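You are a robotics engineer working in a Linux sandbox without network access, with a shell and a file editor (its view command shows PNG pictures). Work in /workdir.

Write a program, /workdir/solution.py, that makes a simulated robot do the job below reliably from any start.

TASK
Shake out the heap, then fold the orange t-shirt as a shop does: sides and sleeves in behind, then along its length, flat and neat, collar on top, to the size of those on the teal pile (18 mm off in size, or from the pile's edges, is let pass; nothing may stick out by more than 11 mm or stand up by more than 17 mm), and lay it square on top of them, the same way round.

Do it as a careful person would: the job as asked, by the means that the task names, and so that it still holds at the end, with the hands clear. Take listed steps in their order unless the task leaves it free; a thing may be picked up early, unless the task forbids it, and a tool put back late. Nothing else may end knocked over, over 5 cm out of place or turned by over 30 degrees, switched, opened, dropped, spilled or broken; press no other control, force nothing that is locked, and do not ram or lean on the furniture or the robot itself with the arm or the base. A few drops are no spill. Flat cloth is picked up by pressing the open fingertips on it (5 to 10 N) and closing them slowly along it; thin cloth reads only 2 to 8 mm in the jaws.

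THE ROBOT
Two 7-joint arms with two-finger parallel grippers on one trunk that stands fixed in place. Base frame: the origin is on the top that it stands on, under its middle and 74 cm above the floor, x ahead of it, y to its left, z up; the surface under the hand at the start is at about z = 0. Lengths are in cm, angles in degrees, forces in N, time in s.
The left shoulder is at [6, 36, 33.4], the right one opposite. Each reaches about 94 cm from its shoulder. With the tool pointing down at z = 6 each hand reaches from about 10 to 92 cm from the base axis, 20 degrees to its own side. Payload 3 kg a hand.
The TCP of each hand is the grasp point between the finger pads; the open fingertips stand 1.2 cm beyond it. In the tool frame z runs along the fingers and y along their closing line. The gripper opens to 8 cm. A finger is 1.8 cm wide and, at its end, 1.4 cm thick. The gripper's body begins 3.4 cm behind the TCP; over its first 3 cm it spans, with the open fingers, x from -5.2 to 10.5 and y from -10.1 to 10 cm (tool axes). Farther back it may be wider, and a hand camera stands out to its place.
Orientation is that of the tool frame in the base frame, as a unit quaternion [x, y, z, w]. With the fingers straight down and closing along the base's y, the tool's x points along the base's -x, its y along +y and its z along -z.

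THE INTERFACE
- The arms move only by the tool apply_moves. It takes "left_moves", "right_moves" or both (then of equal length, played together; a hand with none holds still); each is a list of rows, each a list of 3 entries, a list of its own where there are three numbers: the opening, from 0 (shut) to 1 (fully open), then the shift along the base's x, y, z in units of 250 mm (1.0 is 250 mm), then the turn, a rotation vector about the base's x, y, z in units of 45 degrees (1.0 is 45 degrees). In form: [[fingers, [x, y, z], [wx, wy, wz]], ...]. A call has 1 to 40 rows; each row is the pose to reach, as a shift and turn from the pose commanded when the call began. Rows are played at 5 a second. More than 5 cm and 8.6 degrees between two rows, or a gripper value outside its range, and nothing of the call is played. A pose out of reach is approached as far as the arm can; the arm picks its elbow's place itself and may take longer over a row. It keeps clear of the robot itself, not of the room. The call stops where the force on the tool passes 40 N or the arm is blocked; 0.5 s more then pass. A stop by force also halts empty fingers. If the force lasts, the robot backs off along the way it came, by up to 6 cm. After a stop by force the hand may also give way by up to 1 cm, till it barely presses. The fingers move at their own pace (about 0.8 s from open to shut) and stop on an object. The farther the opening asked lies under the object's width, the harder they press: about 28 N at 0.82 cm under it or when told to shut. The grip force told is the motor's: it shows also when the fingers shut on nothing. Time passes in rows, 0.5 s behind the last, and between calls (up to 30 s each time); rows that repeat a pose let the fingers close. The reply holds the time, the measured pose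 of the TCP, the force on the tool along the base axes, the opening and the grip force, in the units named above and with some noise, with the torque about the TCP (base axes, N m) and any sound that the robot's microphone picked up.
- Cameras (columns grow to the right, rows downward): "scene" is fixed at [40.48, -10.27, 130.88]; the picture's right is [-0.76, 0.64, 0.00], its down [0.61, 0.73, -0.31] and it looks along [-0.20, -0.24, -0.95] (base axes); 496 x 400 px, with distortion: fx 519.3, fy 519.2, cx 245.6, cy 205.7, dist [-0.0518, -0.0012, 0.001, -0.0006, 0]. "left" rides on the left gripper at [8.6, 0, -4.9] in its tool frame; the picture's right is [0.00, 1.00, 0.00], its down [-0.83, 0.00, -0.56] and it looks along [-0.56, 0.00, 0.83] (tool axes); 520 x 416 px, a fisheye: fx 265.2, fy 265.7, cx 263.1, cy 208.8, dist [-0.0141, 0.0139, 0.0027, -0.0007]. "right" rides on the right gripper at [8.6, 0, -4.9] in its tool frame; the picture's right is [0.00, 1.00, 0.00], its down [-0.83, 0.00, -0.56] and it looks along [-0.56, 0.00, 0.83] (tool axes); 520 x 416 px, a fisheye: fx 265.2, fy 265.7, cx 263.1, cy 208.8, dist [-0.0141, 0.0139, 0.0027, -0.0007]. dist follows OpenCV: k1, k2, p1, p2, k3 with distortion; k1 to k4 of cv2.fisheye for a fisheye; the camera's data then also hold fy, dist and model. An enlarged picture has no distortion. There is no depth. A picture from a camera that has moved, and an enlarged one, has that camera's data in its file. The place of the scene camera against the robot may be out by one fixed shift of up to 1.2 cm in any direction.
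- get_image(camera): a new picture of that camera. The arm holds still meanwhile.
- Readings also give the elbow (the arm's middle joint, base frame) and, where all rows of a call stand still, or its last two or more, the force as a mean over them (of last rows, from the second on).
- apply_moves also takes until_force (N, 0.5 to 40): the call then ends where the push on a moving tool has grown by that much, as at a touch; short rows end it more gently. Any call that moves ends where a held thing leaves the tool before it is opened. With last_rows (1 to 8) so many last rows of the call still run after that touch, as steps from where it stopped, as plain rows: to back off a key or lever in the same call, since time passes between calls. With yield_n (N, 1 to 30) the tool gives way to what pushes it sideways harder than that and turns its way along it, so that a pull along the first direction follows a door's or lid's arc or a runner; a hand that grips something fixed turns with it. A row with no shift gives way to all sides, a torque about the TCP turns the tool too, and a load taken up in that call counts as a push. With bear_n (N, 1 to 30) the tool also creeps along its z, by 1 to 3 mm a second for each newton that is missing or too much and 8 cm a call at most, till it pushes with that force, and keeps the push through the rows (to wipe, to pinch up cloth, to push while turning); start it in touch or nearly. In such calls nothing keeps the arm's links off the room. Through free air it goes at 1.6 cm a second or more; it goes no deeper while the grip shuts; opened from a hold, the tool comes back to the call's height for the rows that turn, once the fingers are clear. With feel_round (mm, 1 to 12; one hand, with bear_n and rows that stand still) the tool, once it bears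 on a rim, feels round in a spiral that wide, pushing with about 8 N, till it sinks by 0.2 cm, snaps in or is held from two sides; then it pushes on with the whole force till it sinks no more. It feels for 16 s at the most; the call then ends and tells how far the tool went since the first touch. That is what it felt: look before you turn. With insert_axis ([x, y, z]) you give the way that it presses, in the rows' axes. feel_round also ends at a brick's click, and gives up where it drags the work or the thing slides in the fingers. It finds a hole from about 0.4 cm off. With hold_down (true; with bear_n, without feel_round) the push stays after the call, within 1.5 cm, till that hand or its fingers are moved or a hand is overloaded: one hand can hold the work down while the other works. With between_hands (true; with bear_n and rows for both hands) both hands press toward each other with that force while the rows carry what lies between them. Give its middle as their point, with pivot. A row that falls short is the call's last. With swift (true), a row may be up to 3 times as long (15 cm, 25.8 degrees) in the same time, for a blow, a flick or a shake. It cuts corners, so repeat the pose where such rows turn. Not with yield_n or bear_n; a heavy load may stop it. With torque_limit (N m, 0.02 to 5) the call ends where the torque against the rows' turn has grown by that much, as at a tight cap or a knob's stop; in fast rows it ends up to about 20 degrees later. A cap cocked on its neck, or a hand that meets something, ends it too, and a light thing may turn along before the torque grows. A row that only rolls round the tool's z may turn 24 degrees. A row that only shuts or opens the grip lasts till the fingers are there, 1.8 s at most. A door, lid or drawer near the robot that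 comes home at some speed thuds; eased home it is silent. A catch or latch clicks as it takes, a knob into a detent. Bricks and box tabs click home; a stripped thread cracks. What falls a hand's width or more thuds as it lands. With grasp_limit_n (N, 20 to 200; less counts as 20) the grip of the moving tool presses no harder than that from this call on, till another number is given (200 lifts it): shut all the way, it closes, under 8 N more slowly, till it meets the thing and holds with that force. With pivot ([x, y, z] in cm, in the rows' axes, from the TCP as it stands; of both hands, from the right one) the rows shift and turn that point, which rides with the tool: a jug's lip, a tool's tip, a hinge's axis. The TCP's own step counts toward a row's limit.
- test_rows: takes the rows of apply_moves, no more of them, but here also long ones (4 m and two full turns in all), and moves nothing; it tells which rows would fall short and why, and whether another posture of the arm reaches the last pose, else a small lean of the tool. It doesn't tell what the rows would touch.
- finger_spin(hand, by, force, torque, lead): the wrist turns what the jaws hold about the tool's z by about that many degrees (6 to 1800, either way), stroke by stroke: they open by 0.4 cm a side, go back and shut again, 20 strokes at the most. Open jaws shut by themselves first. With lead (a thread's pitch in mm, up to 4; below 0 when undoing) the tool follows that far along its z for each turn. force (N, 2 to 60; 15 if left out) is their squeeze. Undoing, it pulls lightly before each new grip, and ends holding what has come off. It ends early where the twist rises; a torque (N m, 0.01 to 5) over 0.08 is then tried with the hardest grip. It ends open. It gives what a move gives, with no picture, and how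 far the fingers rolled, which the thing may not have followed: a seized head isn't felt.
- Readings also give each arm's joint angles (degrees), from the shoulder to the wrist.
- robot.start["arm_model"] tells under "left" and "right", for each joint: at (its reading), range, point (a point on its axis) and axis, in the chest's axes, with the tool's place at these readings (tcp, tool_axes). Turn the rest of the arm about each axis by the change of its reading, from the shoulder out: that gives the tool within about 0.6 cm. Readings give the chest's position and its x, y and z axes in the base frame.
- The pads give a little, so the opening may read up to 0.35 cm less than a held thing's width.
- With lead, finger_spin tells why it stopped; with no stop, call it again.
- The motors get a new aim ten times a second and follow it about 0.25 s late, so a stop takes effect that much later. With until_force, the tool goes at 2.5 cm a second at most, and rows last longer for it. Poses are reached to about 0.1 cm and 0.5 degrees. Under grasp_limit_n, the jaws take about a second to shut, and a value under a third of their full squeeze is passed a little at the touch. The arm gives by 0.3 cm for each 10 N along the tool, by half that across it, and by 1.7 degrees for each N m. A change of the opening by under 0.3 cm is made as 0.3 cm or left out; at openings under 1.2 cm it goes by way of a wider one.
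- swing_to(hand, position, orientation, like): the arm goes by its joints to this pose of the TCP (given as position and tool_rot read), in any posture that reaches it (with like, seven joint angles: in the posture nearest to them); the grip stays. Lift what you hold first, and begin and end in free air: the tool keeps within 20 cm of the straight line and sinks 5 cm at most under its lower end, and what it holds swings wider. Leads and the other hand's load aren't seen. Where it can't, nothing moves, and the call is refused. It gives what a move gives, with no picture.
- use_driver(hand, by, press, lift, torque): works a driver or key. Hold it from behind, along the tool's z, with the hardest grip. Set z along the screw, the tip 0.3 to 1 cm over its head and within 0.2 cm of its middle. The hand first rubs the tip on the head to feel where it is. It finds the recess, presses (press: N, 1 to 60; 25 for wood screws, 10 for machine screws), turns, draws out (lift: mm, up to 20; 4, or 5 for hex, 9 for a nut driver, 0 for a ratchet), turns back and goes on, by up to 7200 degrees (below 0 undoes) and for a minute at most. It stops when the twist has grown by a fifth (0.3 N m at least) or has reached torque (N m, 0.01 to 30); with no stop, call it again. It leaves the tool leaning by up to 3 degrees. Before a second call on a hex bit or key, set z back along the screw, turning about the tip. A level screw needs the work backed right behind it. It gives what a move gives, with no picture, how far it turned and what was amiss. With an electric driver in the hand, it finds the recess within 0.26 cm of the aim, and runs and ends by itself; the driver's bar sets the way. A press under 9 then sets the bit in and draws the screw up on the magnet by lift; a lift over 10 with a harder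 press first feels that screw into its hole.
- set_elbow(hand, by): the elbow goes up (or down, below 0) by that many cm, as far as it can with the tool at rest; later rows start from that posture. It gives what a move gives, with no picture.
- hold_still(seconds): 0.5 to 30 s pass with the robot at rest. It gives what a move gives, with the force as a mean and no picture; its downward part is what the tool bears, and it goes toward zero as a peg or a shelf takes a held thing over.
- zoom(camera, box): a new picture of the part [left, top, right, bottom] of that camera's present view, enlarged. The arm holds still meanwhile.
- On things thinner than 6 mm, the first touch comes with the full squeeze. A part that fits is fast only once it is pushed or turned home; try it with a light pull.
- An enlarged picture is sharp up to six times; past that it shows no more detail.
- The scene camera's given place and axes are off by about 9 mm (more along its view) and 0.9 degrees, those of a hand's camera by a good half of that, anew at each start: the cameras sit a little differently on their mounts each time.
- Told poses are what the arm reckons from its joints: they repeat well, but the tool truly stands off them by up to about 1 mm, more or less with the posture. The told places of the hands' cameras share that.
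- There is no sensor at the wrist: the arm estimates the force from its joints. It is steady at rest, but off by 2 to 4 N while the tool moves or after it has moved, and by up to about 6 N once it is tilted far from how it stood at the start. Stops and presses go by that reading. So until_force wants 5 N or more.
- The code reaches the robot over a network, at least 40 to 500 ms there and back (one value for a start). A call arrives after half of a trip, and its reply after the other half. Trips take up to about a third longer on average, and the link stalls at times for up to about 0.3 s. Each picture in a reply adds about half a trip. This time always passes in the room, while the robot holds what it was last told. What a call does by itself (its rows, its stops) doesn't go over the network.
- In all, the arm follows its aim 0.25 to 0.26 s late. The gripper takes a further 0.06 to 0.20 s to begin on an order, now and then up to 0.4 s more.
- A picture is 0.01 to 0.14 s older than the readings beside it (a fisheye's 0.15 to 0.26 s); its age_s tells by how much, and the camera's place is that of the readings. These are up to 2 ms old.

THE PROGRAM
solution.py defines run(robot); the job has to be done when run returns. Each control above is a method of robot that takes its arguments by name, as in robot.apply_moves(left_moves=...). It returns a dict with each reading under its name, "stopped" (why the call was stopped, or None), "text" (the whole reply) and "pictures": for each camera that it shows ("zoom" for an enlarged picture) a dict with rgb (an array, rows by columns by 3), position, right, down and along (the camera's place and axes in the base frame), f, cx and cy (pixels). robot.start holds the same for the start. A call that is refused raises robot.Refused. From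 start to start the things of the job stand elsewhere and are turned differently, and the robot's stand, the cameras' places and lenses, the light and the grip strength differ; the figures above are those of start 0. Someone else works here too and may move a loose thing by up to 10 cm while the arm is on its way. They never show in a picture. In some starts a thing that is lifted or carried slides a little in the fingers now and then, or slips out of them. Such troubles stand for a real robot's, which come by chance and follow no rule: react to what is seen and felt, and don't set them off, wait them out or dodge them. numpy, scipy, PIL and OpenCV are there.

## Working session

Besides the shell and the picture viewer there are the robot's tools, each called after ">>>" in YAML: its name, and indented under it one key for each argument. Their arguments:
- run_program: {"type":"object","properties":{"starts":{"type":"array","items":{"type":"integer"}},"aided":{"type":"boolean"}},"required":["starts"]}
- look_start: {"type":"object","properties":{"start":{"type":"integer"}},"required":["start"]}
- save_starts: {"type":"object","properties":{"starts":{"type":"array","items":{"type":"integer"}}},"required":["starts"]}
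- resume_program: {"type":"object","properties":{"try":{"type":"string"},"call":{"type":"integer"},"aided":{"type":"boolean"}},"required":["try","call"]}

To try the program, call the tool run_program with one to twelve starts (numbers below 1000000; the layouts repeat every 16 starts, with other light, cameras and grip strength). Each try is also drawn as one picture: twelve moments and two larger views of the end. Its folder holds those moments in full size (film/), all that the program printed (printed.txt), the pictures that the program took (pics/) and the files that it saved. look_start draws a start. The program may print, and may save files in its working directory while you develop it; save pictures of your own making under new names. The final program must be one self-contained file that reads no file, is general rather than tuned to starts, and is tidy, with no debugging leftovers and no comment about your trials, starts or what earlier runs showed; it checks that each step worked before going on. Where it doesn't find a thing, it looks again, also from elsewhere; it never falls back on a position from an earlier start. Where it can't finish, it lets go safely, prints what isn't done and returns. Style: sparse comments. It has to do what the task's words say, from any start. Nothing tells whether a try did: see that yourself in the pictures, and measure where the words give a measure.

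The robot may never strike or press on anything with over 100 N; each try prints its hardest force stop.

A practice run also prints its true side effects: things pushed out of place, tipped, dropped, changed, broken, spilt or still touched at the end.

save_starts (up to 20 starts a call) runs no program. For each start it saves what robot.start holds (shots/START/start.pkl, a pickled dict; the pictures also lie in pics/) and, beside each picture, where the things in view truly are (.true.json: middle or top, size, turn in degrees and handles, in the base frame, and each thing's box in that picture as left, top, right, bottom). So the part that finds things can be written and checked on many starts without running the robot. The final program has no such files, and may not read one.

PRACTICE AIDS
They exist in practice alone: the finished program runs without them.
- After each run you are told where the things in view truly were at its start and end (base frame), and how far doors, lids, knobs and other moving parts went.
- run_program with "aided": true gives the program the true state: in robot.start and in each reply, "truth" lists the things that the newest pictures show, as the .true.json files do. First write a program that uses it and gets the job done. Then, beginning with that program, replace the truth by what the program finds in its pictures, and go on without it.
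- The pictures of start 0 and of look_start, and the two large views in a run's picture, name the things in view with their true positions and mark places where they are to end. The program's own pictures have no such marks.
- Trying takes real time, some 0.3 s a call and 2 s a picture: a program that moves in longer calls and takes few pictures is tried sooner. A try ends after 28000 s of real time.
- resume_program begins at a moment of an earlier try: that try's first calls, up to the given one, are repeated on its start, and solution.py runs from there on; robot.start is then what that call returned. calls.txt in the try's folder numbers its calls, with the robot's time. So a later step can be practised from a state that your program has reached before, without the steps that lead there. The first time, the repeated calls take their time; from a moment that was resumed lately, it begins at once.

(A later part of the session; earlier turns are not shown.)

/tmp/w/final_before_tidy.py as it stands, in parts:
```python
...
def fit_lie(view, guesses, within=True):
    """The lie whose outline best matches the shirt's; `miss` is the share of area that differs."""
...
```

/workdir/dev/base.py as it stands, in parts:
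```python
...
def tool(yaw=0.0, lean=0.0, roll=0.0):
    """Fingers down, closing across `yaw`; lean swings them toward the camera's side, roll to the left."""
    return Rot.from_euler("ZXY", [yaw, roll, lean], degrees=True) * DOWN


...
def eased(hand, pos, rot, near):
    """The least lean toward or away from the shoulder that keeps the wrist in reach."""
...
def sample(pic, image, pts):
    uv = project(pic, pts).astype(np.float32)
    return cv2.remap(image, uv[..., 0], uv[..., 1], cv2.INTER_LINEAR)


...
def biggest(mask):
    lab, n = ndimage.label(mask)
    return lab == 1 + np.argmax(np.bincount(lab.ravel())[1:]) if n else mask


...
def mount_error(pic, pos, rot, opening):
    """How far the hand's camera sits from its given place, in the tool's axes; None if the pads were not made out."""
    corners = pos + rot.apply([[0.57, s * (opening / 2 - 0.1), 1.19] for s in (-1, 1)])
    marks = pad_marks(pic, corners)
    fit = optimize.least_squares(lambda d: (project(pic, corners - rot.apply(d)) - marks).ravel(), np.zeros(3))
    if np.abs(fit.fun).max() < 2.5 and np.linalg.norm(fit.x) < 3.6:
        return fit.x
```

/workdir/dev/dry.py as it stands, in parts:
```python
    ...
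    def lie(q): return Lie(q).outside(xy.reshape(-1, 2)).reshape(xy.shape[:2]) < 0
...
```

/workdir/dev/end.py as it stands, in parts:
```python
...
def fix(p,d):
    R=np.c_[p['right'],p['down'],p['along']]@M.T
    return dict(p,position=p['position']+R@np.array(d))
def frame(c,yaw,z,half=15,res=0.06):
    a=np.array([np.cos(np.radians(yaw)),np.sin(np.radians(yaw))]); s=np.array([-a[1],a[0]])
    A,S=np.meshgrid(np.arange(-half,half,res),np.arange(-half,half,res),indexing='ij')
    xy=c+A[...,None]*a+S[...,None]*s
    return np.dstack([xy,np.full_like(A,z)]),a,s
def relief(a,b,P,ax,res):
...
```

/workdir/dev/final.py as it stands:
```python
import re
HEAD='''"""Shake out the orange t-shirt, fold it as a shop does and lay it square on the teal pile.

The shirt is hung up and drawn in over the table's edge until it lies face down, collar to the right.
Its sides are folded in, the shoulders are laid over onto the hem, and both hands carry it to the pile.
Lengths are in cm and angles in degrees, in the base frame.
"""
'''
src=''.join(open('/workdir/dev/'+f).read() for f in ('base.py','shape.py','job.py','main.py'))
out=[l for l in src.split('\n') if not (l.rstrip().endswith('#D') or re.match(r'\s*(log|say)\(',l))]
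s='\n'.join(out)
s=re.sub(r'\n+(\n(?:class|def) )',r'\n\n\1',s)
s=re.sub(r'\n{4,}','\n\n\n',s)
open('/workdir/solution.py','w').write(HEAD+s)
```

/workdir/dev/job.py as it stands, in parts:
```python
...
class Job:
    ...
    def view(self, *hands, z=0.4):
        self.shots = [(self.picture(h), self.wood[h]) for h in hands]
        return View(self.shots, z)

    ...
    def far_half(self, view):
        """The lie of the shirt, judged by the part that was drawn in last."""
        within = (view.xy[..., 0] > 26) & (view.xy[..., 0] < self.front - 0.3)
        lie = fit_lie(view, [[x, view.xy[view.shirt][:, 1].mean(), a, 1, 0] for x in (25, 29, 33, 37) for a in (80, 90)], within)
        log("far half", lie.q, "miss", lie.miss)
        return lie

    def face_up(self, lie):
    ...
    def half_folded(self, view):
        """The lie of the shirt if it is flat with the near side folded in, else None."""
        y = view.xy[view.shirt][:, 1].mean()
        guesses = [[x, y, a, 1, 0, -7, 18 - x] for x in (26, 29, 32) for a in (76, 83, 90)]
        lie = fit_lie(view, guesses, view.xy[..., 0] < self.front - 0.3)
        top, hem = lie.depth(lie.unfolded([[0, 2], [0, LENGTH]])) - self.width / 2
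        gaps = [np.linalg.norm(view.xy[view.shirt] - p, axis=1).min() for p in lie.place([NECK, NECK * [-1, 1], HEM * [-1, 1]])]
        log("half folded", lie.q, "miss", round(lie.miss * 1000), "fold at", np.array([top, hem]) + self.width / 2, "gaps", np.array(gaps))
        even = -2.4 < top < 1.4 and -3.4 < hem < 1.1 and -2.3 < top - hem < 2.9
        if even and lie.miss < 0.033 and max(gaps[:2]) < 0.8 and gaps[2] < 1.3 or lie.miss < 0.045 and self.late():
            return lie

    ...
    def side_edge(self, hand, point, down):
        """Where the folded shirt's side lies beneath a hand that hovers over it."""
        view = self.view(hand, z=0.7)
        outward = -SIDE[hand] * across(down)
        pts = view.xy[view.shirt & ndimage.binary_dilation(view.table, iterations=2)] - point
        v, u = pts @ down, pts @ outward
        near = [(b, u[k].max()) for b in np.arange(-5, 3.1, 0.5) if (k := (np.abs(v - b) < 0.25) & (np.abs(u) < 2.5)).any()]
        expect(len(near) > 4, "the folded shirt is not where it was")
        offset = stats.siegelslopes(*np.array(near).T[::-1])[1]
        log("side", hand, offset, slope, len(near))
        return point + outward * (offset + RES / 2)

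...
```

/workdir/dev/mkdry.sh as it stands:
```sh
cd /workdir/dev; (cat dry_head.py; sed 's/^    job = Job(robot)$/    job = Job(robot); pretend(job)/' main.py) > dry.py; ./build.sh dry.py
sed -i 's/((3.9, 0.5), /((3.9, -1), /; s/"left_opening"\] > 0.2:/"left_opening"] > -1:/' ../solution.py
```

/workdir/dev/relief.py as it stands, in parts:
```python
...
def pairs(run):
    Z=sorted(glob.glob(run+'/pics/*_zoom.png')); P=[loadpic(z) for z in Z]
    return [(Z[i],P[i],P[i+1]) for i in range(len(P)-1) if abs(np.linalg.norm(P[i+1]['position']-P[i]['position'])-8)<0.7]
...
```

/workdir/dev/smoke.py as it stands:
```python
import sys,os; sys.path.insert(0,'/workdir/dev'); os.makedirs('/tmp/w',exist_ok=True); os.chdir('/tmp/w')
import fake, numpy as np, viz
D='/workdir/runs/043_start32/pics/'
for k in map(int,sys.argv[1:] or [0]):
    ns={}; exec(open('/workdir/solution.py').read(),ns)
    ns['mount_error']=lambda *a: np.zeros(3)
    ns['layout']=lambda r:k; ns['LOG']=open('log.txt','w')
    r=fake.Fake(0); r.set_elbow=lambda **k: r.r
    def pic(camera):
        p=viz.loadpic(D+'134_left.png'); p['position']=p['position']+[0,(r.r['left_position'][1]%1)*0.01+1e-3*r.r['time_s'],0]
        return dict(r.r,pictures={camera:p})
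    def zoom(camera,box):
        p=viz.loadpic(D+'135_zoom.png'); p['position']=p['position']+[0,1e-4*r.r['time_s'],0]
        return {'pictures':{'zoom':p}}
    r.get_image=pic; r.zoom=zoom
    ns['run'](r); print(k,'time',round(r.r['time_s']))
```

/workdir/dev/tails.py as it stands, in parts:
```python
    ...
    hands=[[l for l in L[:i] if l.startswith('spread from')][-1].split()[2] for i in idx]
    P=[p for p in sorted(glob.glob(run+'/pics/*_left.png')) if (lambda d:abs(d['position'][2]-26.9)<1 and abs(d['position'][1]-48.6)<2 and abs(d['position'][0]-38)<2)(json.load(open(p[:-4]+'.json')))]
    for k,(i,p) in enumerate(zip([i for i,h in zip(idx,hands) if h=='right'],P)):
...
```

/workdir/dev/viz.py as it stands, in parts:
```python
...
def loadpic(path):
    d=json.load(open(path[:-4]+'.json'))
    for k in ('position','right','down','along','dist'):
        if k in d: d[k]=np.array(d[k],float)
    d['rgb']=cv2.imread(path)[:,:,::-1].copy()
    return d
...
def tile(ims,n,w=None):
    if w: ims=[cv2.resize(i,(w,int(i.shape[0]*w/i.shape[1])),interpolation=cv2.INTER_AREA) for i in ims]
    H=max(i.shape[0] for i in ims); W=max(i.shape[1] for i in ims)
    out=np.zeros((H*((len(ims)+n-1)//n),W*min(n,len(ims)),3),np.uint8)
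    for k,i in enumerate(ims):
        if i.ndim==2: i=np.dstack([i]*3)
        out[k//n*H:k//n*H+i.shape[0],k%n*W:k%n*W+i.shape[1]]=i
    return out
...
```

```bash
cd /workdir/dev; python - <<'EOF'
s=open('job.py').read()
s=s.replace('log("side", hand, offset, slope, len(near))','log("side", hand, offset, len(near))')
a='''        lie = fit_lie(view, [[x, view.xy[view.shirt][:, 1].mean(), a, 1, 0] for x in (25, 29, 33, 37) for a in (80, 90)], within)
        log("far half", lie.q, "miss", lie.miss)
        return lie
'''
b='''        y = view.xy[view.shirt][:, 1].mean()
        return fit_lie(view, [[x, y, a, 1, 0] for x in (25, 29, 33, 37) for a in (80, 90)], within)
'''
assert a in s
s=s.replace(a,b)
open('job.py','w').write(s)
EOF
python final.py; awk 'length>132 {print FNR": "length": "$0}' ../solution.py; python lint.py; diff /tmp/w/final_before_tidy.py ../solution.py | grep -c '^[<>]'; cp ../solution.py /tmp/w/final_tidy.py; bash mkdry.sh; cd ..; time python dev/smoke.py 0 9 6; tail -40 /tmp/w/log.txt | cut -c1-220
```

```text
attrs never read set()
98
The shirt lies folded on the pile.
0 time 260
The shirt lies folded on the pile.
9 time 260
The shirt lies folded on the pile.
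6 time 260
    joints [30.2, 18.8, 4.9, 99.6, -1.8, 61.6, 35.6] [6.2, -56.6, -23.6, 163.3, -20.5, 72.2, -0.7]
swing real 6 sim 156.4 L [50.0, 33.0, 18.0] 8.0 [0.0, 0.0, 0.0] R [30.0, 8.0, 20.0] 8.0 [0.0, 0.0, 0.0] 
    joints [30.2, 18.8, 4.9, 99.6, -1.8, 61.6, 35.6] [6.2, -56.6, -23.6, 163.3, -20.5, 72.2, -0.7]
down real 6 sim 160.4 L [33.0, 14.8, 1.6] 3.8 [0.0, 0.0, 0.0] R [17.2, 16.6, 1.6] 3.8 [0.0, 0.0, 0.0] 
edge real 6 sim 162.6 L [33.2, 16.0, 1.6] 0.4 [0.0, 0.0, 0.0] R [17.3, 17.8, 1.6] 0.4 [0.0, 0.0, 0.0] 
up real 6 sim 163.8 L [33.2, 16.0, 4.1] 0.4 [0.0, 0.0, 0.0] R [17.3, 17.8, 4.1] 0.4 [0.0, 0.0, 0.0] 
shoulders {'right': array([17.27277909, 15.06443811]), 'left': array([32.57757975, 13.32940692])} 7.7 7.7 []
held {'left': array([-7.70112251,  4.28886657]), 'right': array([7.70112251, 4.15431229])}
folded real 6 sim 175.6 L [45.4, 25.5, 3.4] 0.4 [0.0, 0.0, 0.0] R [30.1, 23.7, 3.4] 0.4 [0.0, 0.0, 0.0] 
    joints [30.2, 18.8, 4.9, 99.6, -1.8, 61.6, 35.6] [6.2, -56.6, -23.6, 163.3, -20.5, 72.2, -0.7]
stroked real 6 sim 182.0 L [42.2, 32.2, 7.0] 1.6 [0.0, 0.0, 0.0] R [31.5, 30.9, 7.0] 1.6 [0.0, 0.0, 0.0] 
    joints [30.2, 18.8, 4.9, 99.6, -1.8, 61.6, 35.6] [6.2, -56.6, -23.6, 163.3, -20.5, 72.2, -0.7]
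swing real 6 sim 186.8 L [42.0, 2.5, 46.0] 4.0 [0.0, 0.0, 0.0] R [36.0, -28.0, 30.0] 4.0 [0.0, 0.0, 0.0] 
    joints [30.2, 18.8, 4.9, 99.6, -1.8, 61.6, 35.6] [6.2, -56.6, -23.6, 163.3, -20.5, 72.2, -0.7]
pile [32.5, -9.3] [20.8, 23.5] 71.56 [3.4, 10.0]
bundle 21.1 21.1 23.81 90.05 [38.0, 8.0] usual [0.1, 10.5, 23.9, 10.5] most [0.1, 10.5, 23.9, 10.5]
overhang left 1.04 4.94
down real 7 sim 195.2 L [46.5, 24.5, 1.8] 4.94 [0.0, 0.0, 0.0] R [34.0, -4.0, 28.0] 4.0 [0.0, 0.0, 0.0] 
edge real 7 sim 197.4 L [44.9, 24.5, 1.9] 0.4 [0.0, 0.0, 0.0] R [34.0, -4.0, 28.0] 4.0 [0.0, 0.0, 0.0] 
up real 7 sim 198.6 L [44.9, 24.5, 3.9] 0.4 [0.0, 0.0, 0.0] R [34.0, -4.0, 28.0] 4.0 [0.0, 0.0, 0.0] 
overhang right 0.56 4.46
down real 7 sim 204.6 L [44.6, 24.5, 5.2] 0.4 [0.0, 0.0, 0.0] R [29.2, 24.5, 1.8] 4.46 [0.0, 0.0, 0.0] 
edge real 7 sim 206.8 L [44.6, 24.5, 5.2] 0.4 [0.0, 0.0, 0.0] R [30.6, 24.5, 1.9] 0.4 [0.0, 0.0, 0.0] 
up real 7 sim 208.0 L [44.6, 24.5, 5.2] 0.4 [0.0, 0.0, 0.0] R [30.6, 24.5, 3.9] 0.4 [0.0, 0.0, 0.0] 
over real 7 sim 214.8 L [45.5, -5.8, 26.0] 0.4 [0.0, 0.0, 0.0] R [40.9, -19.7, 26.0] 0.4 [0.0, 0.0, 0.0] 
    joints [30.2, 18.8, 4.9, 99.6, -1.8, 61.6, 35.6] [6.2, -56.6, -23.6, 163.3, -20.5, 72.2, -0.7]
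stacked real 7 sim 219.0 L [30.8, -0.9, 6.9] 0.4 [0.0, 0.0, 0.0] R [26.2, -14.7, 6.9] 0.4 [0.0, 0.0, 0.0] 
    joints [30.2, 18.8, 4.9, 99.6, -1.8, 61.6, 35.6] [6.2, -56.6, -23.6, 163.3, -20.5, 72.2, -0.7]
posture right [6.2, -56.6, -23.6, 163.3, -20.5, 72.2, -0.7]
swing real 7 sim 226.4 L [45.0, 10.0, 38.0] 2.8 [0.0, 0.0, 0.0] R [40.0, -56.0, 38.0] 2.8 [0.0, 0.0, 0.0] 
    joints [30.2, 18.8, 4.9, 99.6, -1.8, 61.6, 35.6] [6.2, -56.6, -23.6, 163.3, -20.5, 72.2, -0.7]
posture left [30.2, 18.8, 4.9, 99.6, -1.8, 61.6, 35.6]
swing real 7 sim 226.4 L [45.0, 10.0, 38.0] 2.8 [0.0, 0.0, 0.0] R [40.0, -56.0, 38.0] 2.8 [0.0, 0.0, 0.0] 
    joints [30.2, 18.8, 4.9, 99.6, -1.8, 61.6, 35.6] [6.2, -56.6, -23.6, 163.3, -20.5, 72.2, -0.7]
END usual [12.1, 10.8, 12.1, 10.8] most [12.1, 10.8, 12.1, 10.8] h50 29.32 max 137.57 neck 1.0 teal 402.64 t 231.6
pat [[20.8, -12.9], [20.0, -15.3], [36.1, -20.6], [40.0, -21.8], [40.7, -19.4], [41.6, -17.0], [44.3, -8.6], [45.2, -6.2], [46.0, -3.8], [42.1, -2.6], [26.0, 2.9], [25.1, 0.5]]
patted real 8 sim 250.6 L [25.1, 0.5, 10.5] 2.56 [0.0, 0.0, 0.0] R [40.0, -56.0, 38.0] 2.8 [0.0, 0.0, 0.0] 
    joints [30.2, 18.8, 4.9, 99.6, -1.8, 61.6, 35.6] [6.2, -56.6, -23.6, 163.3, -20.5, 72.2, -0.7]
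END usual [12.1, 10.8, 12.1, 10.8] most [12.1, 10.8, 12.1, 10.8] h50 71.72 max 145.58 neck 1.0 teal 402.36 t 260.2
RESULT [] 260.2
real	0m29.749s
user	0m35.239s
sys	0m0.787s
```

>>> run_program:
  starts: [6,9,12]
  aided: true

```text
start 6: the program ran to its end; ended at 300 s after 136 calls; force stops 0; side effects: none; picture: runs/054_start6/film.png
truly, at the start (base frame, cm): orange t-shirt middle [26.2, -45.4, 3.6], its own corners (two of the hem, then the upper outer ends) [[26.6, -38.1, 0.3], [28.3, -46.6, 2.0], [16.1, -47.0, 0.1], [33.9, -40.0, 0.1]], the middle of its top edge [21.4, -54.7, 0.3], 17% lying open; folded teal t-shirt middle [32.5, -4.5, 3.1], turned 107.0 degrees; folded teal t-shirt middle [31.5, -5.8, 1.0], turned 104.0 degrees
truly, at the end (base frame, cm): orange t-shirt middle [26.2, -45.4, 3.6], its own corners (two of the hem, then the upper outer ends) [[26.6, -38.1, 0.3], [28.3, -46.6, 2.0], [16.1, -47.0, 0.1], [33.9, -40.0, 0.1]], the middle of its top edge [21.4, -54.7, 0.3], 17% lying open; folded teal t-shirt middle [32.5, -4.3, 3.1], turned 107.0 degrees; folded teal t-shirt middle [31.5, -5.7, 1.0], turned 104.0 degrees
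The shirt lies folded on the pile.

start 9: the program ran to its end; ended at 326 s after 138 calls; force stops 0; side effects: none; picture: runs/054_start9/film.png
truly, at the start (base frame, cm): orange t-shirt middle [26.2, -45.4, 3.6], its own corners (two of the hem, then the upper outer ends) [[26.6, -38.1, 0.3], [28.3, -46.6, 2.0], [16.1, -47.0, 0.1], [33.9, -40.0, 0.1]], the middle of its top edge [21.4, -54.7, 0.3], 17% lying open; folded teal t-shirt middle [27.8, -6.1, 3.1], turned 111.0 degrees; folded teal t-shirt middle [27.0, -7.2, 1.0], turned 108.0 degrees
truly, at the end (base frame, cm): orange t-shirt middle [26.2, -45.4, 3.6], its own corners (two of the hem, then the upper outer ends) [[26.6, -38.1, 0.3], [28.3, -46.6, 2.0], [16.1, -47.0, 0.1], [33.9, -40.0, 0.1]], the middle of its top edge [21.4, -54.7, 0.3], 17% lying open; folded teal t-shirt middle [28.1, -5.6, 3.1], turned 112.0 degrees; folded teal t-shirt middle [27.2, -6.8, 1.0], turned 109.0 degrees
The shirt lies folded on the pile.

start 12: the program ran to its end; ended at 313 s after 137 calls; force stops 0; side effects: none; picture: runs/054_start12/film.png
truly, at the start (base frame, cm): orange t-shirt middle [26.2, -45.4, 3.6], its own corners (two of the hem, then the upper outer ends) [[26.6, -38.1, 0.3], [28.3, -46.6, 2.0], [16.1, -47.0, 0.1], [33.9, -40.0, 0.1]], the middle of its top edge [21.4, -54.7, 0.3], 17% lying open; folded teal t-shirt middle [31.0, -14.9, 3.1], turned 82.0 degrees; folded teal t-shirt middle [30.1, -14.5, 1.0], turned 79.0 degrees
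truly, at the end (base frame, cm): orange t-shirt middle [26.2, -45.4, 3.6], its own corners (two of the hem, then the upper outer ends) [[26.6, -38.1, 0.3], [28.3, -46.6, 2.0], [16.1, -47.0, 0.1], [33.9, -40.0, 0.1]], the middle of its top edge [21.4, -54.7, 0.3], 17% lying open; folded teal t-shirt middle [31.0, -14.9, 3.1], turned 82.0 degrees; folded teal t-shirt middle [30.1, -14.5, 1.0], turned 79.0 degrees
The shirt lies folded on the pile.
```

```bash
cd /workdir; for s in 6 9 12; do echo == $s; grep -n "SHORT\|setback\|REDO\|Traceback\|RESULT\|refused" runs/054_start$s/log.txt | cut -c1-260; done; python dev/final.py; cmp solution.py /tmp/w/final_tidy.py && echo same; grep -n "log(\|say(\|time\.\|open(" solution.py | grep -v np.log; python -m py_compile solution.py; tail -12 solution.py
```

```text
== 6
92:RESULT [] 299.5
== 9
93:RESULT [] 325.6
== 12
78:SHORT real 318 sim 264.7 L [34.4, -4.3, 17.2] 2.81 [1.3, -0.4, -1.4] R [29.6, -24.2, 15.9] 2.81 [-1.8, 0.9, -1.1] 
92:RESULT [] 312.5
same
824:    def lay_open(self, right, left):
            print("Starting over:", "; ".join(flaws))
            view = self.look()


def run(robot):
    job = Job(robot)
    try:
        undone = job.work()
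    except (Setback, robot.Refused) as why:
        job.put_down()
        undone = [str(why)]
    print("Not done: " + "; ".join(undone) if undone else "The shirt lies folded on the pile.")
```

```bash
cd /workdir; sed -n 72,84p runs/054_start12/log.txt | cut -c1-600; grep -c SHORT runs/053_*/log.txt
```

```text
edge real 291 sim 246.2 L [44.6, 24.5, 5.3] 0.0 [-0.8, -1.2, -0.5] R [30.5, 24.4, 1.9] 0.0 [0.1, -0.1, -0.9] 
up real 293 sim 247.3 L [44.6, 24.5, 5.3] 0.0 [-0.8, -1.1, -0.5] R [30.5, 24.5, 4.0] 0.0 [1.5, 0.0, -1.7] 
over real 302 sim 254.4 L [42.8, -9.4, 26.0] 0.0 [0.7, 1.7, 1.2] R [40.5, -24.0, 26.0] 0.0 [-1.6, 0.6, -0.4] 
    joints [8.8, 7.4, 37.4, 128.4, 56.0, 37.0, -8.7] [79.9, -61.4, -67.0, 154.6, -45.8, 64.2, -120.8]
stacked real 313 sim 260.9 L [27.5, -7.1, 7.0] 0.0 [-1.6, 0.1, -0.6] R [25.3, -21.5, 6.9] 0.0 [-1.7, -0.7, -0.9] 
    joints [13.4, 27.6, 45.4, 139.2, 93.9, 17.2, -51.6] [-31.6, -14.7, 78.3, 173.3, 67.9, 30.7, -191.2]
SHORT real 318 sim 264.7 L [34.4, -4.3, 17.2] 2.81 [1.3, -0.4, -1.4] R [29.6, -24.2, 15.9] 2.81 [-1.8, 0.9, -1.1] 
    text right hand out of reach, approached as far as the arm can: row 3 (row 3: the arm would meet the robot's body; short by 2.4 cm and 0.0 degrees)
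    joints [4.2, 6.9, 44.0, 142.6, 71.1, 35.4, -26.6] [-43.9, -74.5, 75.9, 167.2, 73.1, 92.2, -203.4]
posture right [-63.8, -33.5, 28.6, 139.9, 16.2, 70.8, -104.3]
swing real 328 sim 274.5 L [45.0, 10.0, 38.0] 2.81 [-2.2, -2.7, -1.9] R [40.0, -56.0, 38.0] 2.81 [0.0, 0.0, -0.2] 
    joints [-8.1, -12.6, 37.4, 120.7, 10.9, 79.3, 15.0] [1.6, -33.2, -27.5, 140.1, -15.6, 70.5, -76.4]
posture left [-8.1, -12.6, 37.4, 120.7, 10.9, 79.3, 15.0]
runs/053_start67/log.txt:0
runs/053_start68/log.txt:0
runs/053_start69/log.txt:0
runs/053_start70/log.txt:3
runs/053_start71/log.txt:0
runs/053_start72/log.txt:0
runs/053_start74/log.txt:0
runs/053_start76/log.txt:1
runs/053_start77/log.txt:4
runs/053_start79/log.txt:0
runs/053_start80/log.txt:0
runs/053_start89/log.txt:1
```

>>> run_program:
  starts: [28,29,31,75,78,81,82,86,87,90,96,105]

```text
start 28: the program ran to its end; ended at 822 s after 310 calls; force stops 0; side effects: none; picture: runs/055_start28/film.png
truly, at the start (base frame, cm): orange t-shirt middle [26.2, -45.4, 3.6], its own corners (two of the hem, then the upper outer ends) [[26.6, -38.1, 0.3], [28.3, -46.6, 2.0], [16.1, -47.0, 0.1], [33.9, -40.0, 0.1]], the middle of its top edge [21.4, -54.7, 0.3], 17% lying open; folded teal t-shirt middle [31.0, -14.9, 3.1], turned 82.0 degrees; folded teal t-shirt middle [30.1, -14.5, 1.0], turned 79.0 degrees
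truly, at the end (base frame, cm): orange t-shirt middle [32.1, -15.2, 5.3], its own corners (two of the hem, then the upper outer ends) [[19.3, -15.1, 4.6], [21.3, -9.8, 5.1], [31.7, -6.7, 5.1], [35.5, -14.8, 5.2]], the middle of its top edge [20.1, -12.9, 4.8], 27% lying open; folded teal t-shirt middle [31.0, -14.9, 3.1], turned 82.0 degrees; folded teal t-shirt middle [30.0, -14.4, 1.0], turned 79.0 degrees
The shirt lies folded on the pile.

start 29: the program ran to its end; ended at 701 s after 265 calls; force stops 0; side effects: none; picture: runs/055_start29/film.png
truly, at the start (base frame, cm): orange t-shirt middle [26.2, -45.4, 3.6], its own corners (two of the hem, then the upper outer ends) [[26.6, -38.1, 0.3], [28.3, -46.6, 2.0], [16.1, -47.0, 0.1], [33.9, -40.0, 0.1]], the middle of its top edge [21.4, -54.7, 0.3], 17% lying open; folded teal t-shirt middle [32.9, -14.5, 3.1], turned 70.0 degrees; folded teal t-shirt middle [31.9, -14.7, 1.0], turned 67.0 degrees
truly, at the end (base frame, cm): orange t-shirt middle [34.1, -15.8, 5.3], its own corners (two of the hem, then the upper outer ends) [[20.2, -14.3, 5.6], [25.0, -6.3, 5.0], [36.7, -11.2, 5.6], [39.3, -19.2, 5.1]], the middle of its top edge [23.9, -10.9, 4.7], 28% lying open; folded teal t-shirt middle [32.9, -14.4, 3.1], turned 70.0 degrees; folded teal t-shirt middle [31.9, -14.6, 1.0], turned 67.0 degrees
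The shirt lies folded on the pile.

start 31: the program ran to its end; ended at 327 s after 144 calls; force stops 0; side effects: none; picture: runs/055_start31/film.png
truly, at the start (base frame, cm): orange t-shirt middle [26.2, -45.4, 3.6], its own corners (two of the hem, then the upper outer ends) [[26.6, -38.1, 0.3], [28.3, -46.6, 2.0], [16.1, -47.0, 0.1], [33.9, -40.0, 0.1]], the middle of its top edge [21.4, -54.7, 0.3], 17% lying open; folded teal t-shirt middle [32.2, -14.9, 3.1], turned 121.0 degrees; folded teal t-shirt middle [31.6, -15.8, 1.0], turned 118.0 degrees
truly, at the end (base frame, cm): orange t-shirt middle [33.0, -14.2, 5.3], its own corners (two of the hem, then the upper outer ends) [[25.4, -23.3, 4.7], [20.6, -17.5, 5.2], [35.8, -12.9, 4.6], [32.5, -11.0, 6.2]], the middle of its top edge [22.1, -19.5, 5.1], 28% lying open; folded teal t-shirt middle [32.2, -14.9, 3.1], turned 121.0 degrees; folded teal t-shirt middle [31.6, -15.8, 1.0], turned 118.0 degrees
The shirt lies folded on the pile.

start 75: the program ran to its end; ended at 317 s after 141 calls; force stops 0; side effects: none; picture: runs/055_start75/film.png
truly, at the start (base frame, cm): orange t-shirt middle [26.2, -45.4, 3.6], its own corners (two of the hem, then the upper outer ends) [[26.6, -38.1, 0.3], [28.3, -46.6, 2.0], [16.1, -47.0, 0.1], [33.9, -40.0, 0.1]], the middle of its top edge [21.4, -54.7, 0.3], 17% lying open; folded teal t-shirt middle [30.3, -5.4, 3.1], turned 116.0 degrees; folded teal t-shirt middle [29.6, -6.2, 1.0], turned 113.0 degrees
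truly, at the end (base frame, cm): orange t-shirt middle [31.6, -5.1, 5.3], its own corners (two of the hem, then the upper outer ends) [[22.5, -12.5, 4.9], [18.5, -7.2, 5.2], [32.7, -3.1, 4.6], [28.8, -1.7, 6.1]], the middle of its top edge [20.7, -9.5, 4.9], 26% lying open; folded teal t-shirt middle [30.4, -5.2, 3.1], turned 117.0 degrees; folded teal t-shirt middle [29.7, -6.0, 1.0], turned 114.0 degrees
The shirt lies folded on the pile.

start 78: the program ran to its end; ended at 328 s after 145 calls; force stops 0; side effects: none; picture: runs/055_start78/film.png
truly, at the start (base frame, cm): orange t-shirt middle [26.2, -45.4, 3.6], its own corners (two of the hem, then the upper outer ends) [[26.6, -38.1, 0.3], [28.3, -46.6, 2.0], [16.1, -47.0, 0.1], [33.9, -40.0, 0.1]], the middle of its top edge [21.4, -54.7, 0.3], 17% lying open; folded teal t-shirt middle [35.1, -14.7, 3.1], turned 91.0 degrees; folded teal t-shirt middle [34.2, -15.1, 1.0], turned 88.0 degrees
truly, at the end (base frame, cm): orange t-shirt middle [35.8, -14.9, 5.3], its own corners (two of the hem, then the upper outer ends) [[23.8, -16.4, 4.9], [24.0, -10.5, 5.3], [36.8, -16.5, 5.1], [38.0, -12.5, 5.5]], the middle of its top edge [24.3, -14.1, 4.9], 26% lying open; folded teal t-shirt middle [35.0, -14.7, 3.1], turned 91.0 degrees; folded teal t-shirt middle [34.2, -15.1, 1.0], turned 88.0 degrees
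The shirt lies folded on the pile.

start 81: the program ran to its end; ended at 1336 s after 556 calls; force stops 0; side effects: none; picture: runs/055_start81/film.png
truly, at the start (base frame, cm): orange t-shirt middle [26.2, -45.4, 3.6], its own corners (two of the hem, then the upper outer ends) [[26.6, -38.1, 0.3], [28.3, -46.6, 2.0], [16.1, -47.0, 0.1], [33.9, -40.0, 0.1]], the middle of its top edge [21.4, -54.7, 0.3], 17% lying open; folded teal t-shirt middle [32.4, -6.4, 3.1], turned 115.0 degrees; folded teal t-shirt middle [31.6, -7.3, 1.0], turned 112.0 degrees
truly, at the end (base frame, cm): orange t-shirt middle [34.6, -4.1, 5.4], its own corners (two of the hem, then the upper outer ends) [[25.8, -15.3, 4.8], [25.3, -6.7, 5.0], [34.0, 0.5, 5.6], [34.6, -0.6, 6.7]], the middle of its top edge [23.8, -9.8, 4.8], 26% lying open; folded teal t-shirt middle [32.3, -6.4, 3.1], turned 115.0 degrees; folded teal t-shirt middle [31.6, -7.3, 1.0], turned 112.0 degrees
Starting over: the shirt would not lie flat
Not done: it is not square on the pile

start 82: the program ran to its end; ended at 339 s after 148 calls; force stops 0; side effects: none; picture: runs/055_start82/film.png
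truly, at the start (base frame, cm): orange t-shirt middle [26.2, -45.4, 3.6], its own corners (two of the hem, then the upper outer ends) [[26.6, -38.1, 0.3], [28.3, -46.6, 2.0], [16.1, -47.0, 0.1], [33.9, -40.0, 0.1]], the middle of its top edge [21.4, -54.7, 0.3], 17% lying open; folded teal t-shirt middle [28.8, -6.2, 3.1], turned 95.0 degrees; folded teal t-shirt middle [27.6, -7.0, 1.0], turned 93.0 degrees
truly, at the end (base frame, cm): orange t-shirt middle [29.9, -5.6, 5.3], its own corners (two of the hem, then the upper outer ends) [[17.7, -12.1, 4.7], [17.3, -2.1, 5.6], [34.0, -3.7, 4.7], [30.8, -0.5, 5.4]], the middle of its top edge [18.4, -4.4, 4.8], 27% lying open; folded teal t-shirt middle [28.8, -6.2, 3.1], turned 95.0 degrees; folded teal t-shirt middle [27.6, -7.0, 1.0], turned 93.0 degrees
The shirt lies folded on the pile.

start 86: the program ran to its end; ended at 524 s after 229 calls; force stops 1, the hardest at 40 N; side effects: none; picture: runs/055_start86/film.png
truly, at the start (base frame, cm): orange t-shirt middle [26.2, -45.4, 3.6], its own corners (two of the hem, then the upper outer ends) [[26.6, -38.1, 0.3], [28.3, -46.6, 2.0], [16.1, -47.0, 0.1], [33.9, -40.0, 0.1]], the middle of its top edge [21.4, -54.7, 0.3], 17% lying open; folded teal t-shirt middle [32.5, -4.5, 3.1], turned 107.0 degrees; folded teal t-shirt middle [31.5, -5.8, 1.0], turned 104.0 degrees
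truly, at the end (base frame, cm): orange t-shirt middle [33.0, -4.1, 5.3], its own corners (two of the hem, then the upper outer ends) [[21.9, -10.5, 5.7], [20.0, -5.1, 5.3], [34.5, -1.9, 4.7], [32.1, 0.3, 6.6]], the middle of its top edge [22.2, -7.2, 5.2], 27% lying open; folded teal t-shirt middle [32.4, -4.5, 3.1], turned 107.0 degrees; folded teal t-shirt middle [31.5, -5.8, 1.0], turned 104.0 degrees
The shirt lies folded on the pile.

start 87: the program ran to its end; ended at 342 s after 144 calls; force stops 1, the hardest at 40 N; side effects: none; picture: runs/055_start87/film.png
truly, at the start (base frame, cm): orange t-shirt middle [26.2, -45.4, 3.6], its own corners (two of the hem, then the upper outer ends) [[26.6, -38.1, 0.3], [28.3, -46.6, 2.0], [16.1, -47.0, 0.1], [33.9, -40.0, 0.1]], the middle of its top edge [21.4, -54.7, 0.3], 17% lying open; folded teal t-shirt middle [33.7, -8.3, 3.1], turned 92.0 degrees; folded teal t-shirt middle [32.8, -8.8, 1.0], turned 90.0 degrees
truly, at the end (base frame, cm): orange t-shirt middle [34.1, -8.3, 5.3], its own corners (two of the hem, then the upper outer ends) [[21.7, -12.1, 5.1], [22.3, -5.7, 4.8], [34.0, -8.7, 4.6], [34.4, -3.2, 5.5]], the middle of its top edge [22.3, -7.5, 4.8], 27% lying open; folded teal t-shirt middle [33.6, -8.2, 3.1], turned 92.0 degrees; folded teal t-shirt middle [32.8, -8.8, 1.0], turned 90.0 degrees
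The shirt lies folded on the pile.

start 90: the program ran to its end; ended at 347 s after 142 calls; force stops 0; side effects: none; picture: runs/055_start90/film.png
truly, at the start (base frame, cm): orange t-shirt middle [26.2, -45.4, 3.6], its own corners (two of the hem, then the upper outer ends) [[26.6, -38.1, 0.3], [28.3, -46.6, 2.0], [16.1, -47.0, 0.1], [33.9, -40.0, 0.1]], the middle of its top edge [21.4, -54.7, 0.3], 17% lying open; folded teal t-shirt middle [29.6, -9.3, 3.1], turned 78.0 degrees; folded teal t-shirt middle [28.7, -9.0, 1.0], turned 75.0 degrees
truly, at the end (base frame, cm): orange t-shirt middle [31.6, -9.7, 5.3], its own corners (two of the hem, then the upper outer ends) [[18.8, -13.1, 4.8], [21.8, 1.3, 5.5], [36.7, -6.8, 5.3], [30.1, -13.6, 5.3]], the middle of its top edge [20.8, -6.1, 4.8], 27% lying open; folded teal t-shirt middle [29.6, -9.2, 3.1], turned 78.0 degrees; folded teal t-shirt middle [28.7, -8.9, 1.0], turned 75.0 degrees
The shirt lies folded on the pile.

start 96: the program ran to its end; ended at 327 s after 148 calls; force stops 0; side effects: none; picture: runs/055_start96/film.png
truly, at the start (base frame, cm): orange t-shirt middle [26.2, -45.4, 3.6], its own corners (two of the hem, then the upper outer ends) [[26.6, -38.1, 0.3], [28.3, -46.6, 2.0], [16.1, -47.0, 0.1], [33.9, -40.0, 0.1]], the middle of its top edge [21.4, -54.7, 0.3], 17% lying open; folded teal t-shirt middle [32.2, -9.6, 3.1], turned 72.0 degrees; folded teal t-shirt middle [31.2, -9.7, 1.0], turned 69.0 degrees
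truly, at the end (base frame, cm): orange t-shirt middle [32.7, -10.3, 5.2], its own corners (two of the hem, then the upper outer ends) [[21.2, -9.2, 4.6], [23.0, -2.8, 5.0], [34.3, -3.6, 5.0], [32.1, -12.4, 5.2]], the middle of its top edge [21.4, -5.4, 4.6], 28% lying open; folded teal t-shirt middle [32.2, -9.6, 3.1], turned 72.0 degrees; folded teal t-shirt middle [31.2, -9.7, 1.0], turned 69.0 degrees
The shirt lies folded on the pile.

start 105: the program ran to its end; ended at 710 s after 317 calls; force stops 0; side effects: none; picture: runs/055_start105/film.png
truly, at the start (base frame, cm): orange t-shirt middle [26.2, -45.4, 3.6], its own corners (two of the hem, then the upper outer ends) [[26.6, -38.1, 0.3], [28.3, -46.6, 2.0], [16.1, -47.0, 0.1], [33.9, -40.0, 0.1]], the middle of its top edge [21.4, -54.7, 0.3], 17% lying open; folded teal t-shirt middle [27.8, -6.1, 3.1], turned 111.0 degrees; folded teal t-shirt middle [27.0, -7.2, 1.0], turned 108.0 degrees
truly, at the end (base frame, cm): orange t-shirt middle [28.3, -5.6, 5.3], its own corners (two of the hem, then the upper outer ends) [[16.9, -12.7, 4.5], [16.1, -7.2, 5.4], [29.6, -9.3, 5.0], [28.5, -0.4, 5.9]], the middle of its top edge [17.6, -9.6, 5.7], 26% lying open; folded teal t-shirt middle [27.8, -5.9, 3.1], turned 111.0 degrees; folded teal t-shirt middle [26.9, -7.1, 1.0], turned 108.0 degrees
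Starting over: the sides did not fold in evenly
The shirt lies folded on the pile.
```

```bash
cd /workdir; cat dev/end.py; ls runs/055_start90 runs/055_start90/pics | head -70; cat dev/viz.py | head -40
```

```text
"""end.py NCOLS PX RUNGLOB [packet]: last stereo pair in the pile's frame."""
import sys,re; sys.path.insert(0,'/workdir/dev')
from viz import *
from base import *
from relief import pairs, centre_of
M=np.c_[[0,1,0],[-0.826,0,-0.564],[-0.564,0,0.826]]
def fix(p,d):
    R=np.c_[p['right'],p['down'],p['along']]@M.T
    return dict(p,position=p['position']+R@np.array(d))
def frame(c,yaw,z,half=15,res=0.06):
    a=np.array([np.cos(np.radians(yaw)),np.sin(np.radians(yaw))]); s=np.array([-a[1],a[0]])
    A,S=np.meshgrid(np.arange(-half,half,res),np.arange(-half,half,res),indexing='ij')
    xy=c+A[...,None]*a+S[...,None]*s
    return np.dstack([xy,np.full_like(A,z)]),a,s
def relief(a,b,P,ax,res):
    def grey(p):
        g=sample(p,p['rgb'],P).astype(np.float32).sum(2); g=np.log(g+10)
        g=cv2.GaussianBlur(g,(0,0),0.7)-cv2.GaussianBlur(g,(0,0),6); g/=np.sqrt(cv2.GaussianBlur(g*g,(0,0),8))+0.004
        return np.clip(128+45*g,0,255).astype(np.uint8)
    dis=cv2.DISOpticalFlow_create(cv2.DISOPTICAL_FLOW_PRESET_MEDIUM); dis.setFinestScale(0); dis.setPatchSize(12); dis.setPatchStride(3)
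    flow=dis.calc(grey(a),grey(b),None)[...,::-1]*res@np.array(ax)
    z=P[0,0,2]; B=(b['position']-a['position'])[:2]; n=np.linalg.norm(B); d=-(flow@B)/n; H=a['position'][2]-z
    return z+H*d/(n+d)
def nums(l): return [float(x) for x in re.findall(r'-?\d+\.?\d*',l)]
def draw(run,px,packet):
    L=open(run+'/log.txt').read().split('\n')
    m=[l for l in L if l.startswith('mount left [')]; d=np.array(nums(m[-1]))/10 if m else np.zeros(3)
    PP=[p for p in pairs(run) if (centre_of(p[1],2)[1]<3)!=packet]
    if not PP: return
    n,a,b=PP[-1]; a,b=fix(a,d),fix(b,d); res=0.06
    if packet:
        v=nums([l for l in L if l.startswith('bundle')][-1]); yaw=v[3]+180; c=np.array(v[4:6])-12*np.array([np.cos(np.radians(yaw)),np.sin(np.radians(yaw))]); z0=0; size=(23.1,20.6)
    else:
        v=nums([l for l in L if l.startswith('pile [')][-1]); c=np.array(v[:2]); yaw=v[4]-90; z0=4.1; size=(max(v[2:4]),min(v[2:4]))
    P,ax,s=frame(c,yaw,z0+1.4)
    h=relief(a,b,P,(ax,s),res); im=sample(a,a['rgb'],P)
    lg=np.log(cv2.GaussianBlur(im.astype(np.float32),(0,0),1)+3); hue=lg[...,0]-lg[...,1]
    mid=hue[200:300,200:300].mean(); mask=biggest(ndimage.binary_opening(hue>mid-0.17,iterations=3)); mask=ndimage.binary_fill_holes(mask)
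    I,J=np.nonzero(mask); A,S=I*res-15,J*res-15
    inner=ndimage.binary_erosion(mask,iterations=10); hs=cv2.medianBlur(h.astype(np.float32),5)[inner]
    T=[l for l in L if 'truth' in l]; top=T[-1].split()[-1] if T and not packet else ''
    txt=['len %.1f (%.1f..%.1f) wid %.1f (%.1f..%.1f)'%(np.ptp(A),A.min(),A.max(),np.ptp(S),S.min(),S.max()),'h50 %.1f h90 %.1f h99.5 %.1f top %s'%(*np.percentile(hs,[50,90,99.5]),top)]
    print(run.split('/')[-1],*txt,'pile',size)
    col=cv2.applyColorMap(np.clip((h-z0)/5*255,0,255).astype(np.uint8),cv2.COLORMAP_TURBO); col[~mask]//=4
    im=np.ascontiguousarray(np.clip(im*(105/np.median(im[mask][:,0])*1.3),0,255).astype(np.uint8)[...,::-1])
    for g,colr in ((0,(0,255,0)),(1.1,(0,255,255))):
        p=[int((15+k*(size[i]/2+g))/res) for k in(-1,1) for i in (1,0)]; cv2.rectangle(im,p[:2],p[2:],colr,1)
    out=cv2.resize(np.hstack([im,col]),(2*px,px),interpolation=cv2.INTER_AREA)
    cv2.putText(out,run.split('/')[-1],(3,px-4),0,0.42,(255,255,255),1)
    for k,t in enumerate(txt): cv2.putText(out,t,(px-20,11+k*(px-15)),0,0.38,(255,255,255),1)
    return out
if __name__=='__main__':
    ims=[draw(d,int(sys.argv[2]),k) for d in sorted(glob.glob('/workdir/runs/'+sys.argv[3]),key=lambda d:(d.split('_')[0],int(d.split('start')[1]))) for k in ((True,False) if len(sys.argv)>4 else (False,))]
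    cv2.imwrite('/workdir/pics/a.png',tile([i for i in ims if i is not None],int(sys.argv[1])))
runs/055_start90:
calls.txt
film
film.png
pics
printed.txt
solution.py

runs/055_start90/pics:
000_left.json
000_left.png
000_right.json
000_right.png
000_scene.json
000_scene.png
002_left.json
002_left.png
003_right.json
003_right.png
006_left.json
006_left.png
007_right.json
007_right.png
009_left.json
009_left.png
010_zoom.json
010_zoom.png
022_left.json
022_left.png
026_left.json
026_left.png
048_left.json
048_left.png
069_left.json
069_left.png
070_zoom.json
070_zoom.png
093_left.json
093_left.png
106_left.json
106_left.png
116_left.json
116_left.png
117_right.json
117_right.png
120_left.json
120_left.png
121_right.json
121_right.png
130_left.json
130_left.png
131_zoom.json
131_zoom.png
135_left.json
135_left.png
141_right.json
141_right.png
158_left.json
158_left.png
159_zoom.json
159_zoom.png
161_left.json
161_left.png
162_zoom.json
162_zoom.png
171_left.json
171_left.png
172_zoom.json
172_zoom.png
174_left.json
import sys; sys.path.insert(0,'/workdir/dev')
import numpy as np, cv2, json, pickle, glob, os
from base import project, ortho
def loadpic(path):
    d=json.load(open(path[:-4]+'.json'))
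    for k in ('position','right','down','along','dist'):
        if k in d: d[k]=np.array(d[k],float)
    d['rgb']=cv2.imread(path)[:,:,::-1].copy()
    return d
def grid(im,box,res,step=10):
    im=np.ascontiguousarray(im[:,:,::-1])
    for x in range(int(np.ceil(box[0]/step))*step,int(box[1]),step):
        r=int(round((x-box[0])/res)); im[r,::4]=(255,255,255); cv2.putText(im,str(x),(2,r-2),0,0.4,(0,255,255),1)
    for y in range(int(np.ceil(box[2]/step))*step,int(box[3]),step):
        c=int(round((y-box[2])/res)); im[::4,c]=(255,255,255); cv2.putText(im,str(y),(c+2,12),0,0.4,(0,255,255),1)
    return im
def tile(ims,n,w=None):
    if w: ims=[cv2.resize(i,(w,int(i.shape[0]*w/i.shape[1])),interpolation=cv2.INTER_AREA) for i in ims]
    H=max(i.shape[0] for i in ims); W=max(i.shape[1] for i in ims)
    out=np.zeros((H*((len(ims)+n-1)//n),W*min(n,len(ims)),3),np.uint8)
    for k,i in enumerate(ims):
        if i.ndim==2: i=np.dstack([i]*3)
        out[k//n*H:k//n*H+i.shape[0],k%n*W:k%n*W+i.shape[1]]=i
    return out
def load_code(*names):
    ns={}
    for n in names: exec(open(f'/workdir/dev/{n}.py').read(),ns)
    import types; return types.SimpleNamespace(**ns)
def draw_lie(S,im,lie,box,res,col=(0,255,0)):
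    C=S.CUT; pts=np.vstack([np.linspace(a,b,20) for a,b in zip(C,np.roll(C,-1,0))])
    xy=lie.place(pts); px=np.c_[(xy[:,1]-box[2])/res,(xy[:,0]-box[0])/res]
    cv2.polylines(im,[np.round(px).astype(np.int32)],True,col,1)
    return im
```

```bash
cd /workdir; cat > dev/end2.py <<'EOF'
import sys; sys.path.insert(0,'/workdir/dev')
from end import *
import base
TRUE={28:(31.0,-14.9,82),29:(32.9,-14.4,70),31:(32.2,-14.9,121),75:(30.4,-5.2,117),78:(35.0,-14.7,91),81:(32.3,-6.4,115),82:(28.8,-6.2,95),86:(32.4,-4.5,107),87:(33.6,-8.2,92),90:(29.6,-9.2,78),96:(32.2,-9.6,72),105:(27.8,-5.9,111)}
def draw2(s,px,run=None):
    run=run or glob.glob('/workdir/runs/055_start%d'%s)[0]
    cal=loadpic(sorted(glob.glob(run+'/pics/*_left.png'))[1]); pos=np.array([38,33,24.]); rot=eased('left',pos,tool(0,40),25)
    d=mount_error(cal,pos,rot,4.8); 
    if d is None: print('no mount',s); d=np.zeros(3)
    PP=pairs(run); n,a,b=PP[-1]; a,b=fix(a,d),fix(b,d); res=0.06
    c=np.array(TRUE[s][:2]); yaw=TRUE[s][2]-90; z0=4.1; size=(24.4,21.5)
    P,ax,sd=frame(c,yaw,z0+1.6,17)
    h=relief(a,b,P,(ax,sd),res); im=sample(a,a['rgb'],P)
    lg=np.log(cv2.GaussianBlur(im.astype(np.float32),(0,0),1)+3); hue=lg[...,0]-lg[...,1]
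    mid=hue[230:330,230:330].mean(); mask=biggest(ndimage.binary_opening(hue>mid-0.17,iterations=3)); mask=ndimage.binary_fill_holes(mask)
    I,J=np.nonzero(mask); A,S=I*res-17,J*res-17
    inner=ndimage.binary_erosion(mask,iterations=14); hs=cv2.medianBlur(h.astype(np.float32),5)[inner]
    txt=['len %.1f (%.1f..%.1f) wid %.1f (%.1f..%.1f)'%(np.ptp(A),A.min(),A.max(),np.ptp(S),S.min(),S.max()),'h50 %.1f h90 %.1f h99.5 %.1f'%(*np.percentile(hs,[50,90,99.5]),)]
    print(s,*txt,'mount',np.round(d,2),'off pile edges',np.round([-A.min()-12.2,A.max()-12.2,-S.min()-10.75,S.max()-10.75],1))
    col=cv2.applyColorMap(np.clip((h-z0)/5*255,0,255).astype(np.uint8),cv2.COLORMAP_TURBO); col[~mask]//=4
    im=np.ascontiguousarray(np.clip(im*(105/np.median(im[mask][:,0])*1.3),0,255).astype(np.uint8)[...,::-1])
    for g,colr in ((0,(0,255,0)),(1.8,(0,255,255))):
        p=[int((17+k*(size[i]/2+g))/res) for k in(-1,1) for i in (1,0)]; cv2.rectangle(im,p[:2],p[2:],colr,1)
    out=cv2.resize(np.hstack([im,col]),(2*px,px),interpolation=cv2.INTER_AREA)
    cv2.putText(out,str(s),(3,px-4),0,0.5,(255,255,255),1)
    for k,t in enumerate(txt): cv2.putText(out,t,(px-20,11+k*(px-15)),0,0.38,(255,255,255),1)
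    return out
if __name__=='__main__':
    cv2.imwrite('/workdir/pics/a.png',tile([draw2(s,310) for s in TRUE],3))
EOF
python dev/end2.py
```

```text
28 len 25.1 (-12.7..12.4) wid 21.8 (-11.1..10.7) h50 6.4 h90 6.9 h99.5 7.4 mount [ 0.06 -0.02  0.12] off pile edges [ 0.5  0.2  0.4 -0. ]
29 len 24.4 (-11.8..12.6) wid 22.5 (-12.4..10.1) h50 6.8 h90 7.3 h99.5 7.6 mount [-0.23  0.46  0.72] off pile edges [-0.4  0.4  1.7 -0.7]
31 len 24.6 (-12.6..12.0) wid 21.8 (-10.9..10.8) h50 6.8 h90 7.2 h99.5 7.6 mount [0.59 0.18 0.11] off pile edges [ 0.4 -0.2  0.2  0.1]
75 len 23.8 (-11.5..12.2) wid 21.3 (-11.3..10.0) h50 6.5 h90 6.9 h99.5 7.3 mount [ 0.95  0.37 -1.21] off pile edges [-0.7  0.   0.6 -0.8]
78 len 24.5 (-12.8..11.7) wid 22.1 (-11.5..10.6) h50 6.7 h90 7.1 h99.5 7.5 mount [-0.06  0.47 -0.14] off pile edges [ 0.6 -0.5  0.7 -0.2]
81 len 23.9 (-9.8..14.1) wid 21.7 (-10.3..11.4) h50 6.8 h90 7.6 h99.5 8.1 mount [-0.75  0.13  0.38] off pile edges [-2.4  1.9 -0.5  0.7]
82 len 23.7 (-12.4..11.3) wid 22.2 (-10.4..11.8) h50 6.7 h90 7.2 h99.5 7.4 mount [0.22 0.12 0.52] off pile edges [ 0.2 -0.9 -0.3  1. ]
86 len 24.4 (-13.1..11.3) wid 21.1 (-10.5..10.7) h50 6.6 h90 7.3 h99.5 7.7 mount [ 0.27  0.2  -0.29] off pile edges [ 0.9 -0.9 -0.3 -0.1]
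87 len 24.8 (-13.6..11.3) wid 22.1 (-11.1..11.0) h50 6.9 h90 7.2 h99.5 7.6 mount [-0.02 -0.14 -0.13] off pile edges [ 1.4 -0.9  0.4  0.2]
90 len 23.8 (-11.1..12.7) wid 22.6 (-11.3..11.3) h50 6.8 h90 7.2 h99.5 7.7 mount [ 0.91 -0.01 -0.7 ] off pile edges [-1.1  0.5  0.6  0.5]
96 len 24.8 (-12.6..12.2) wid 22.6 (-11.8..10.7) h50 6.5 h90 6.9 h99.5 7.1 mount [-0.72  0.08  0.32] off pile edges [ 0.4 -0.   1.1 -0. ]
105 len 24.1 (-13.1..11.0) wid 20.8 (-10.6..10.2) h50 6.7 h90 7.0 h99.5 7.3 mount [ 0.66  0.13 -0.12] off pile edges [ 0.9 -1.2 -0.2 -0.5]
```

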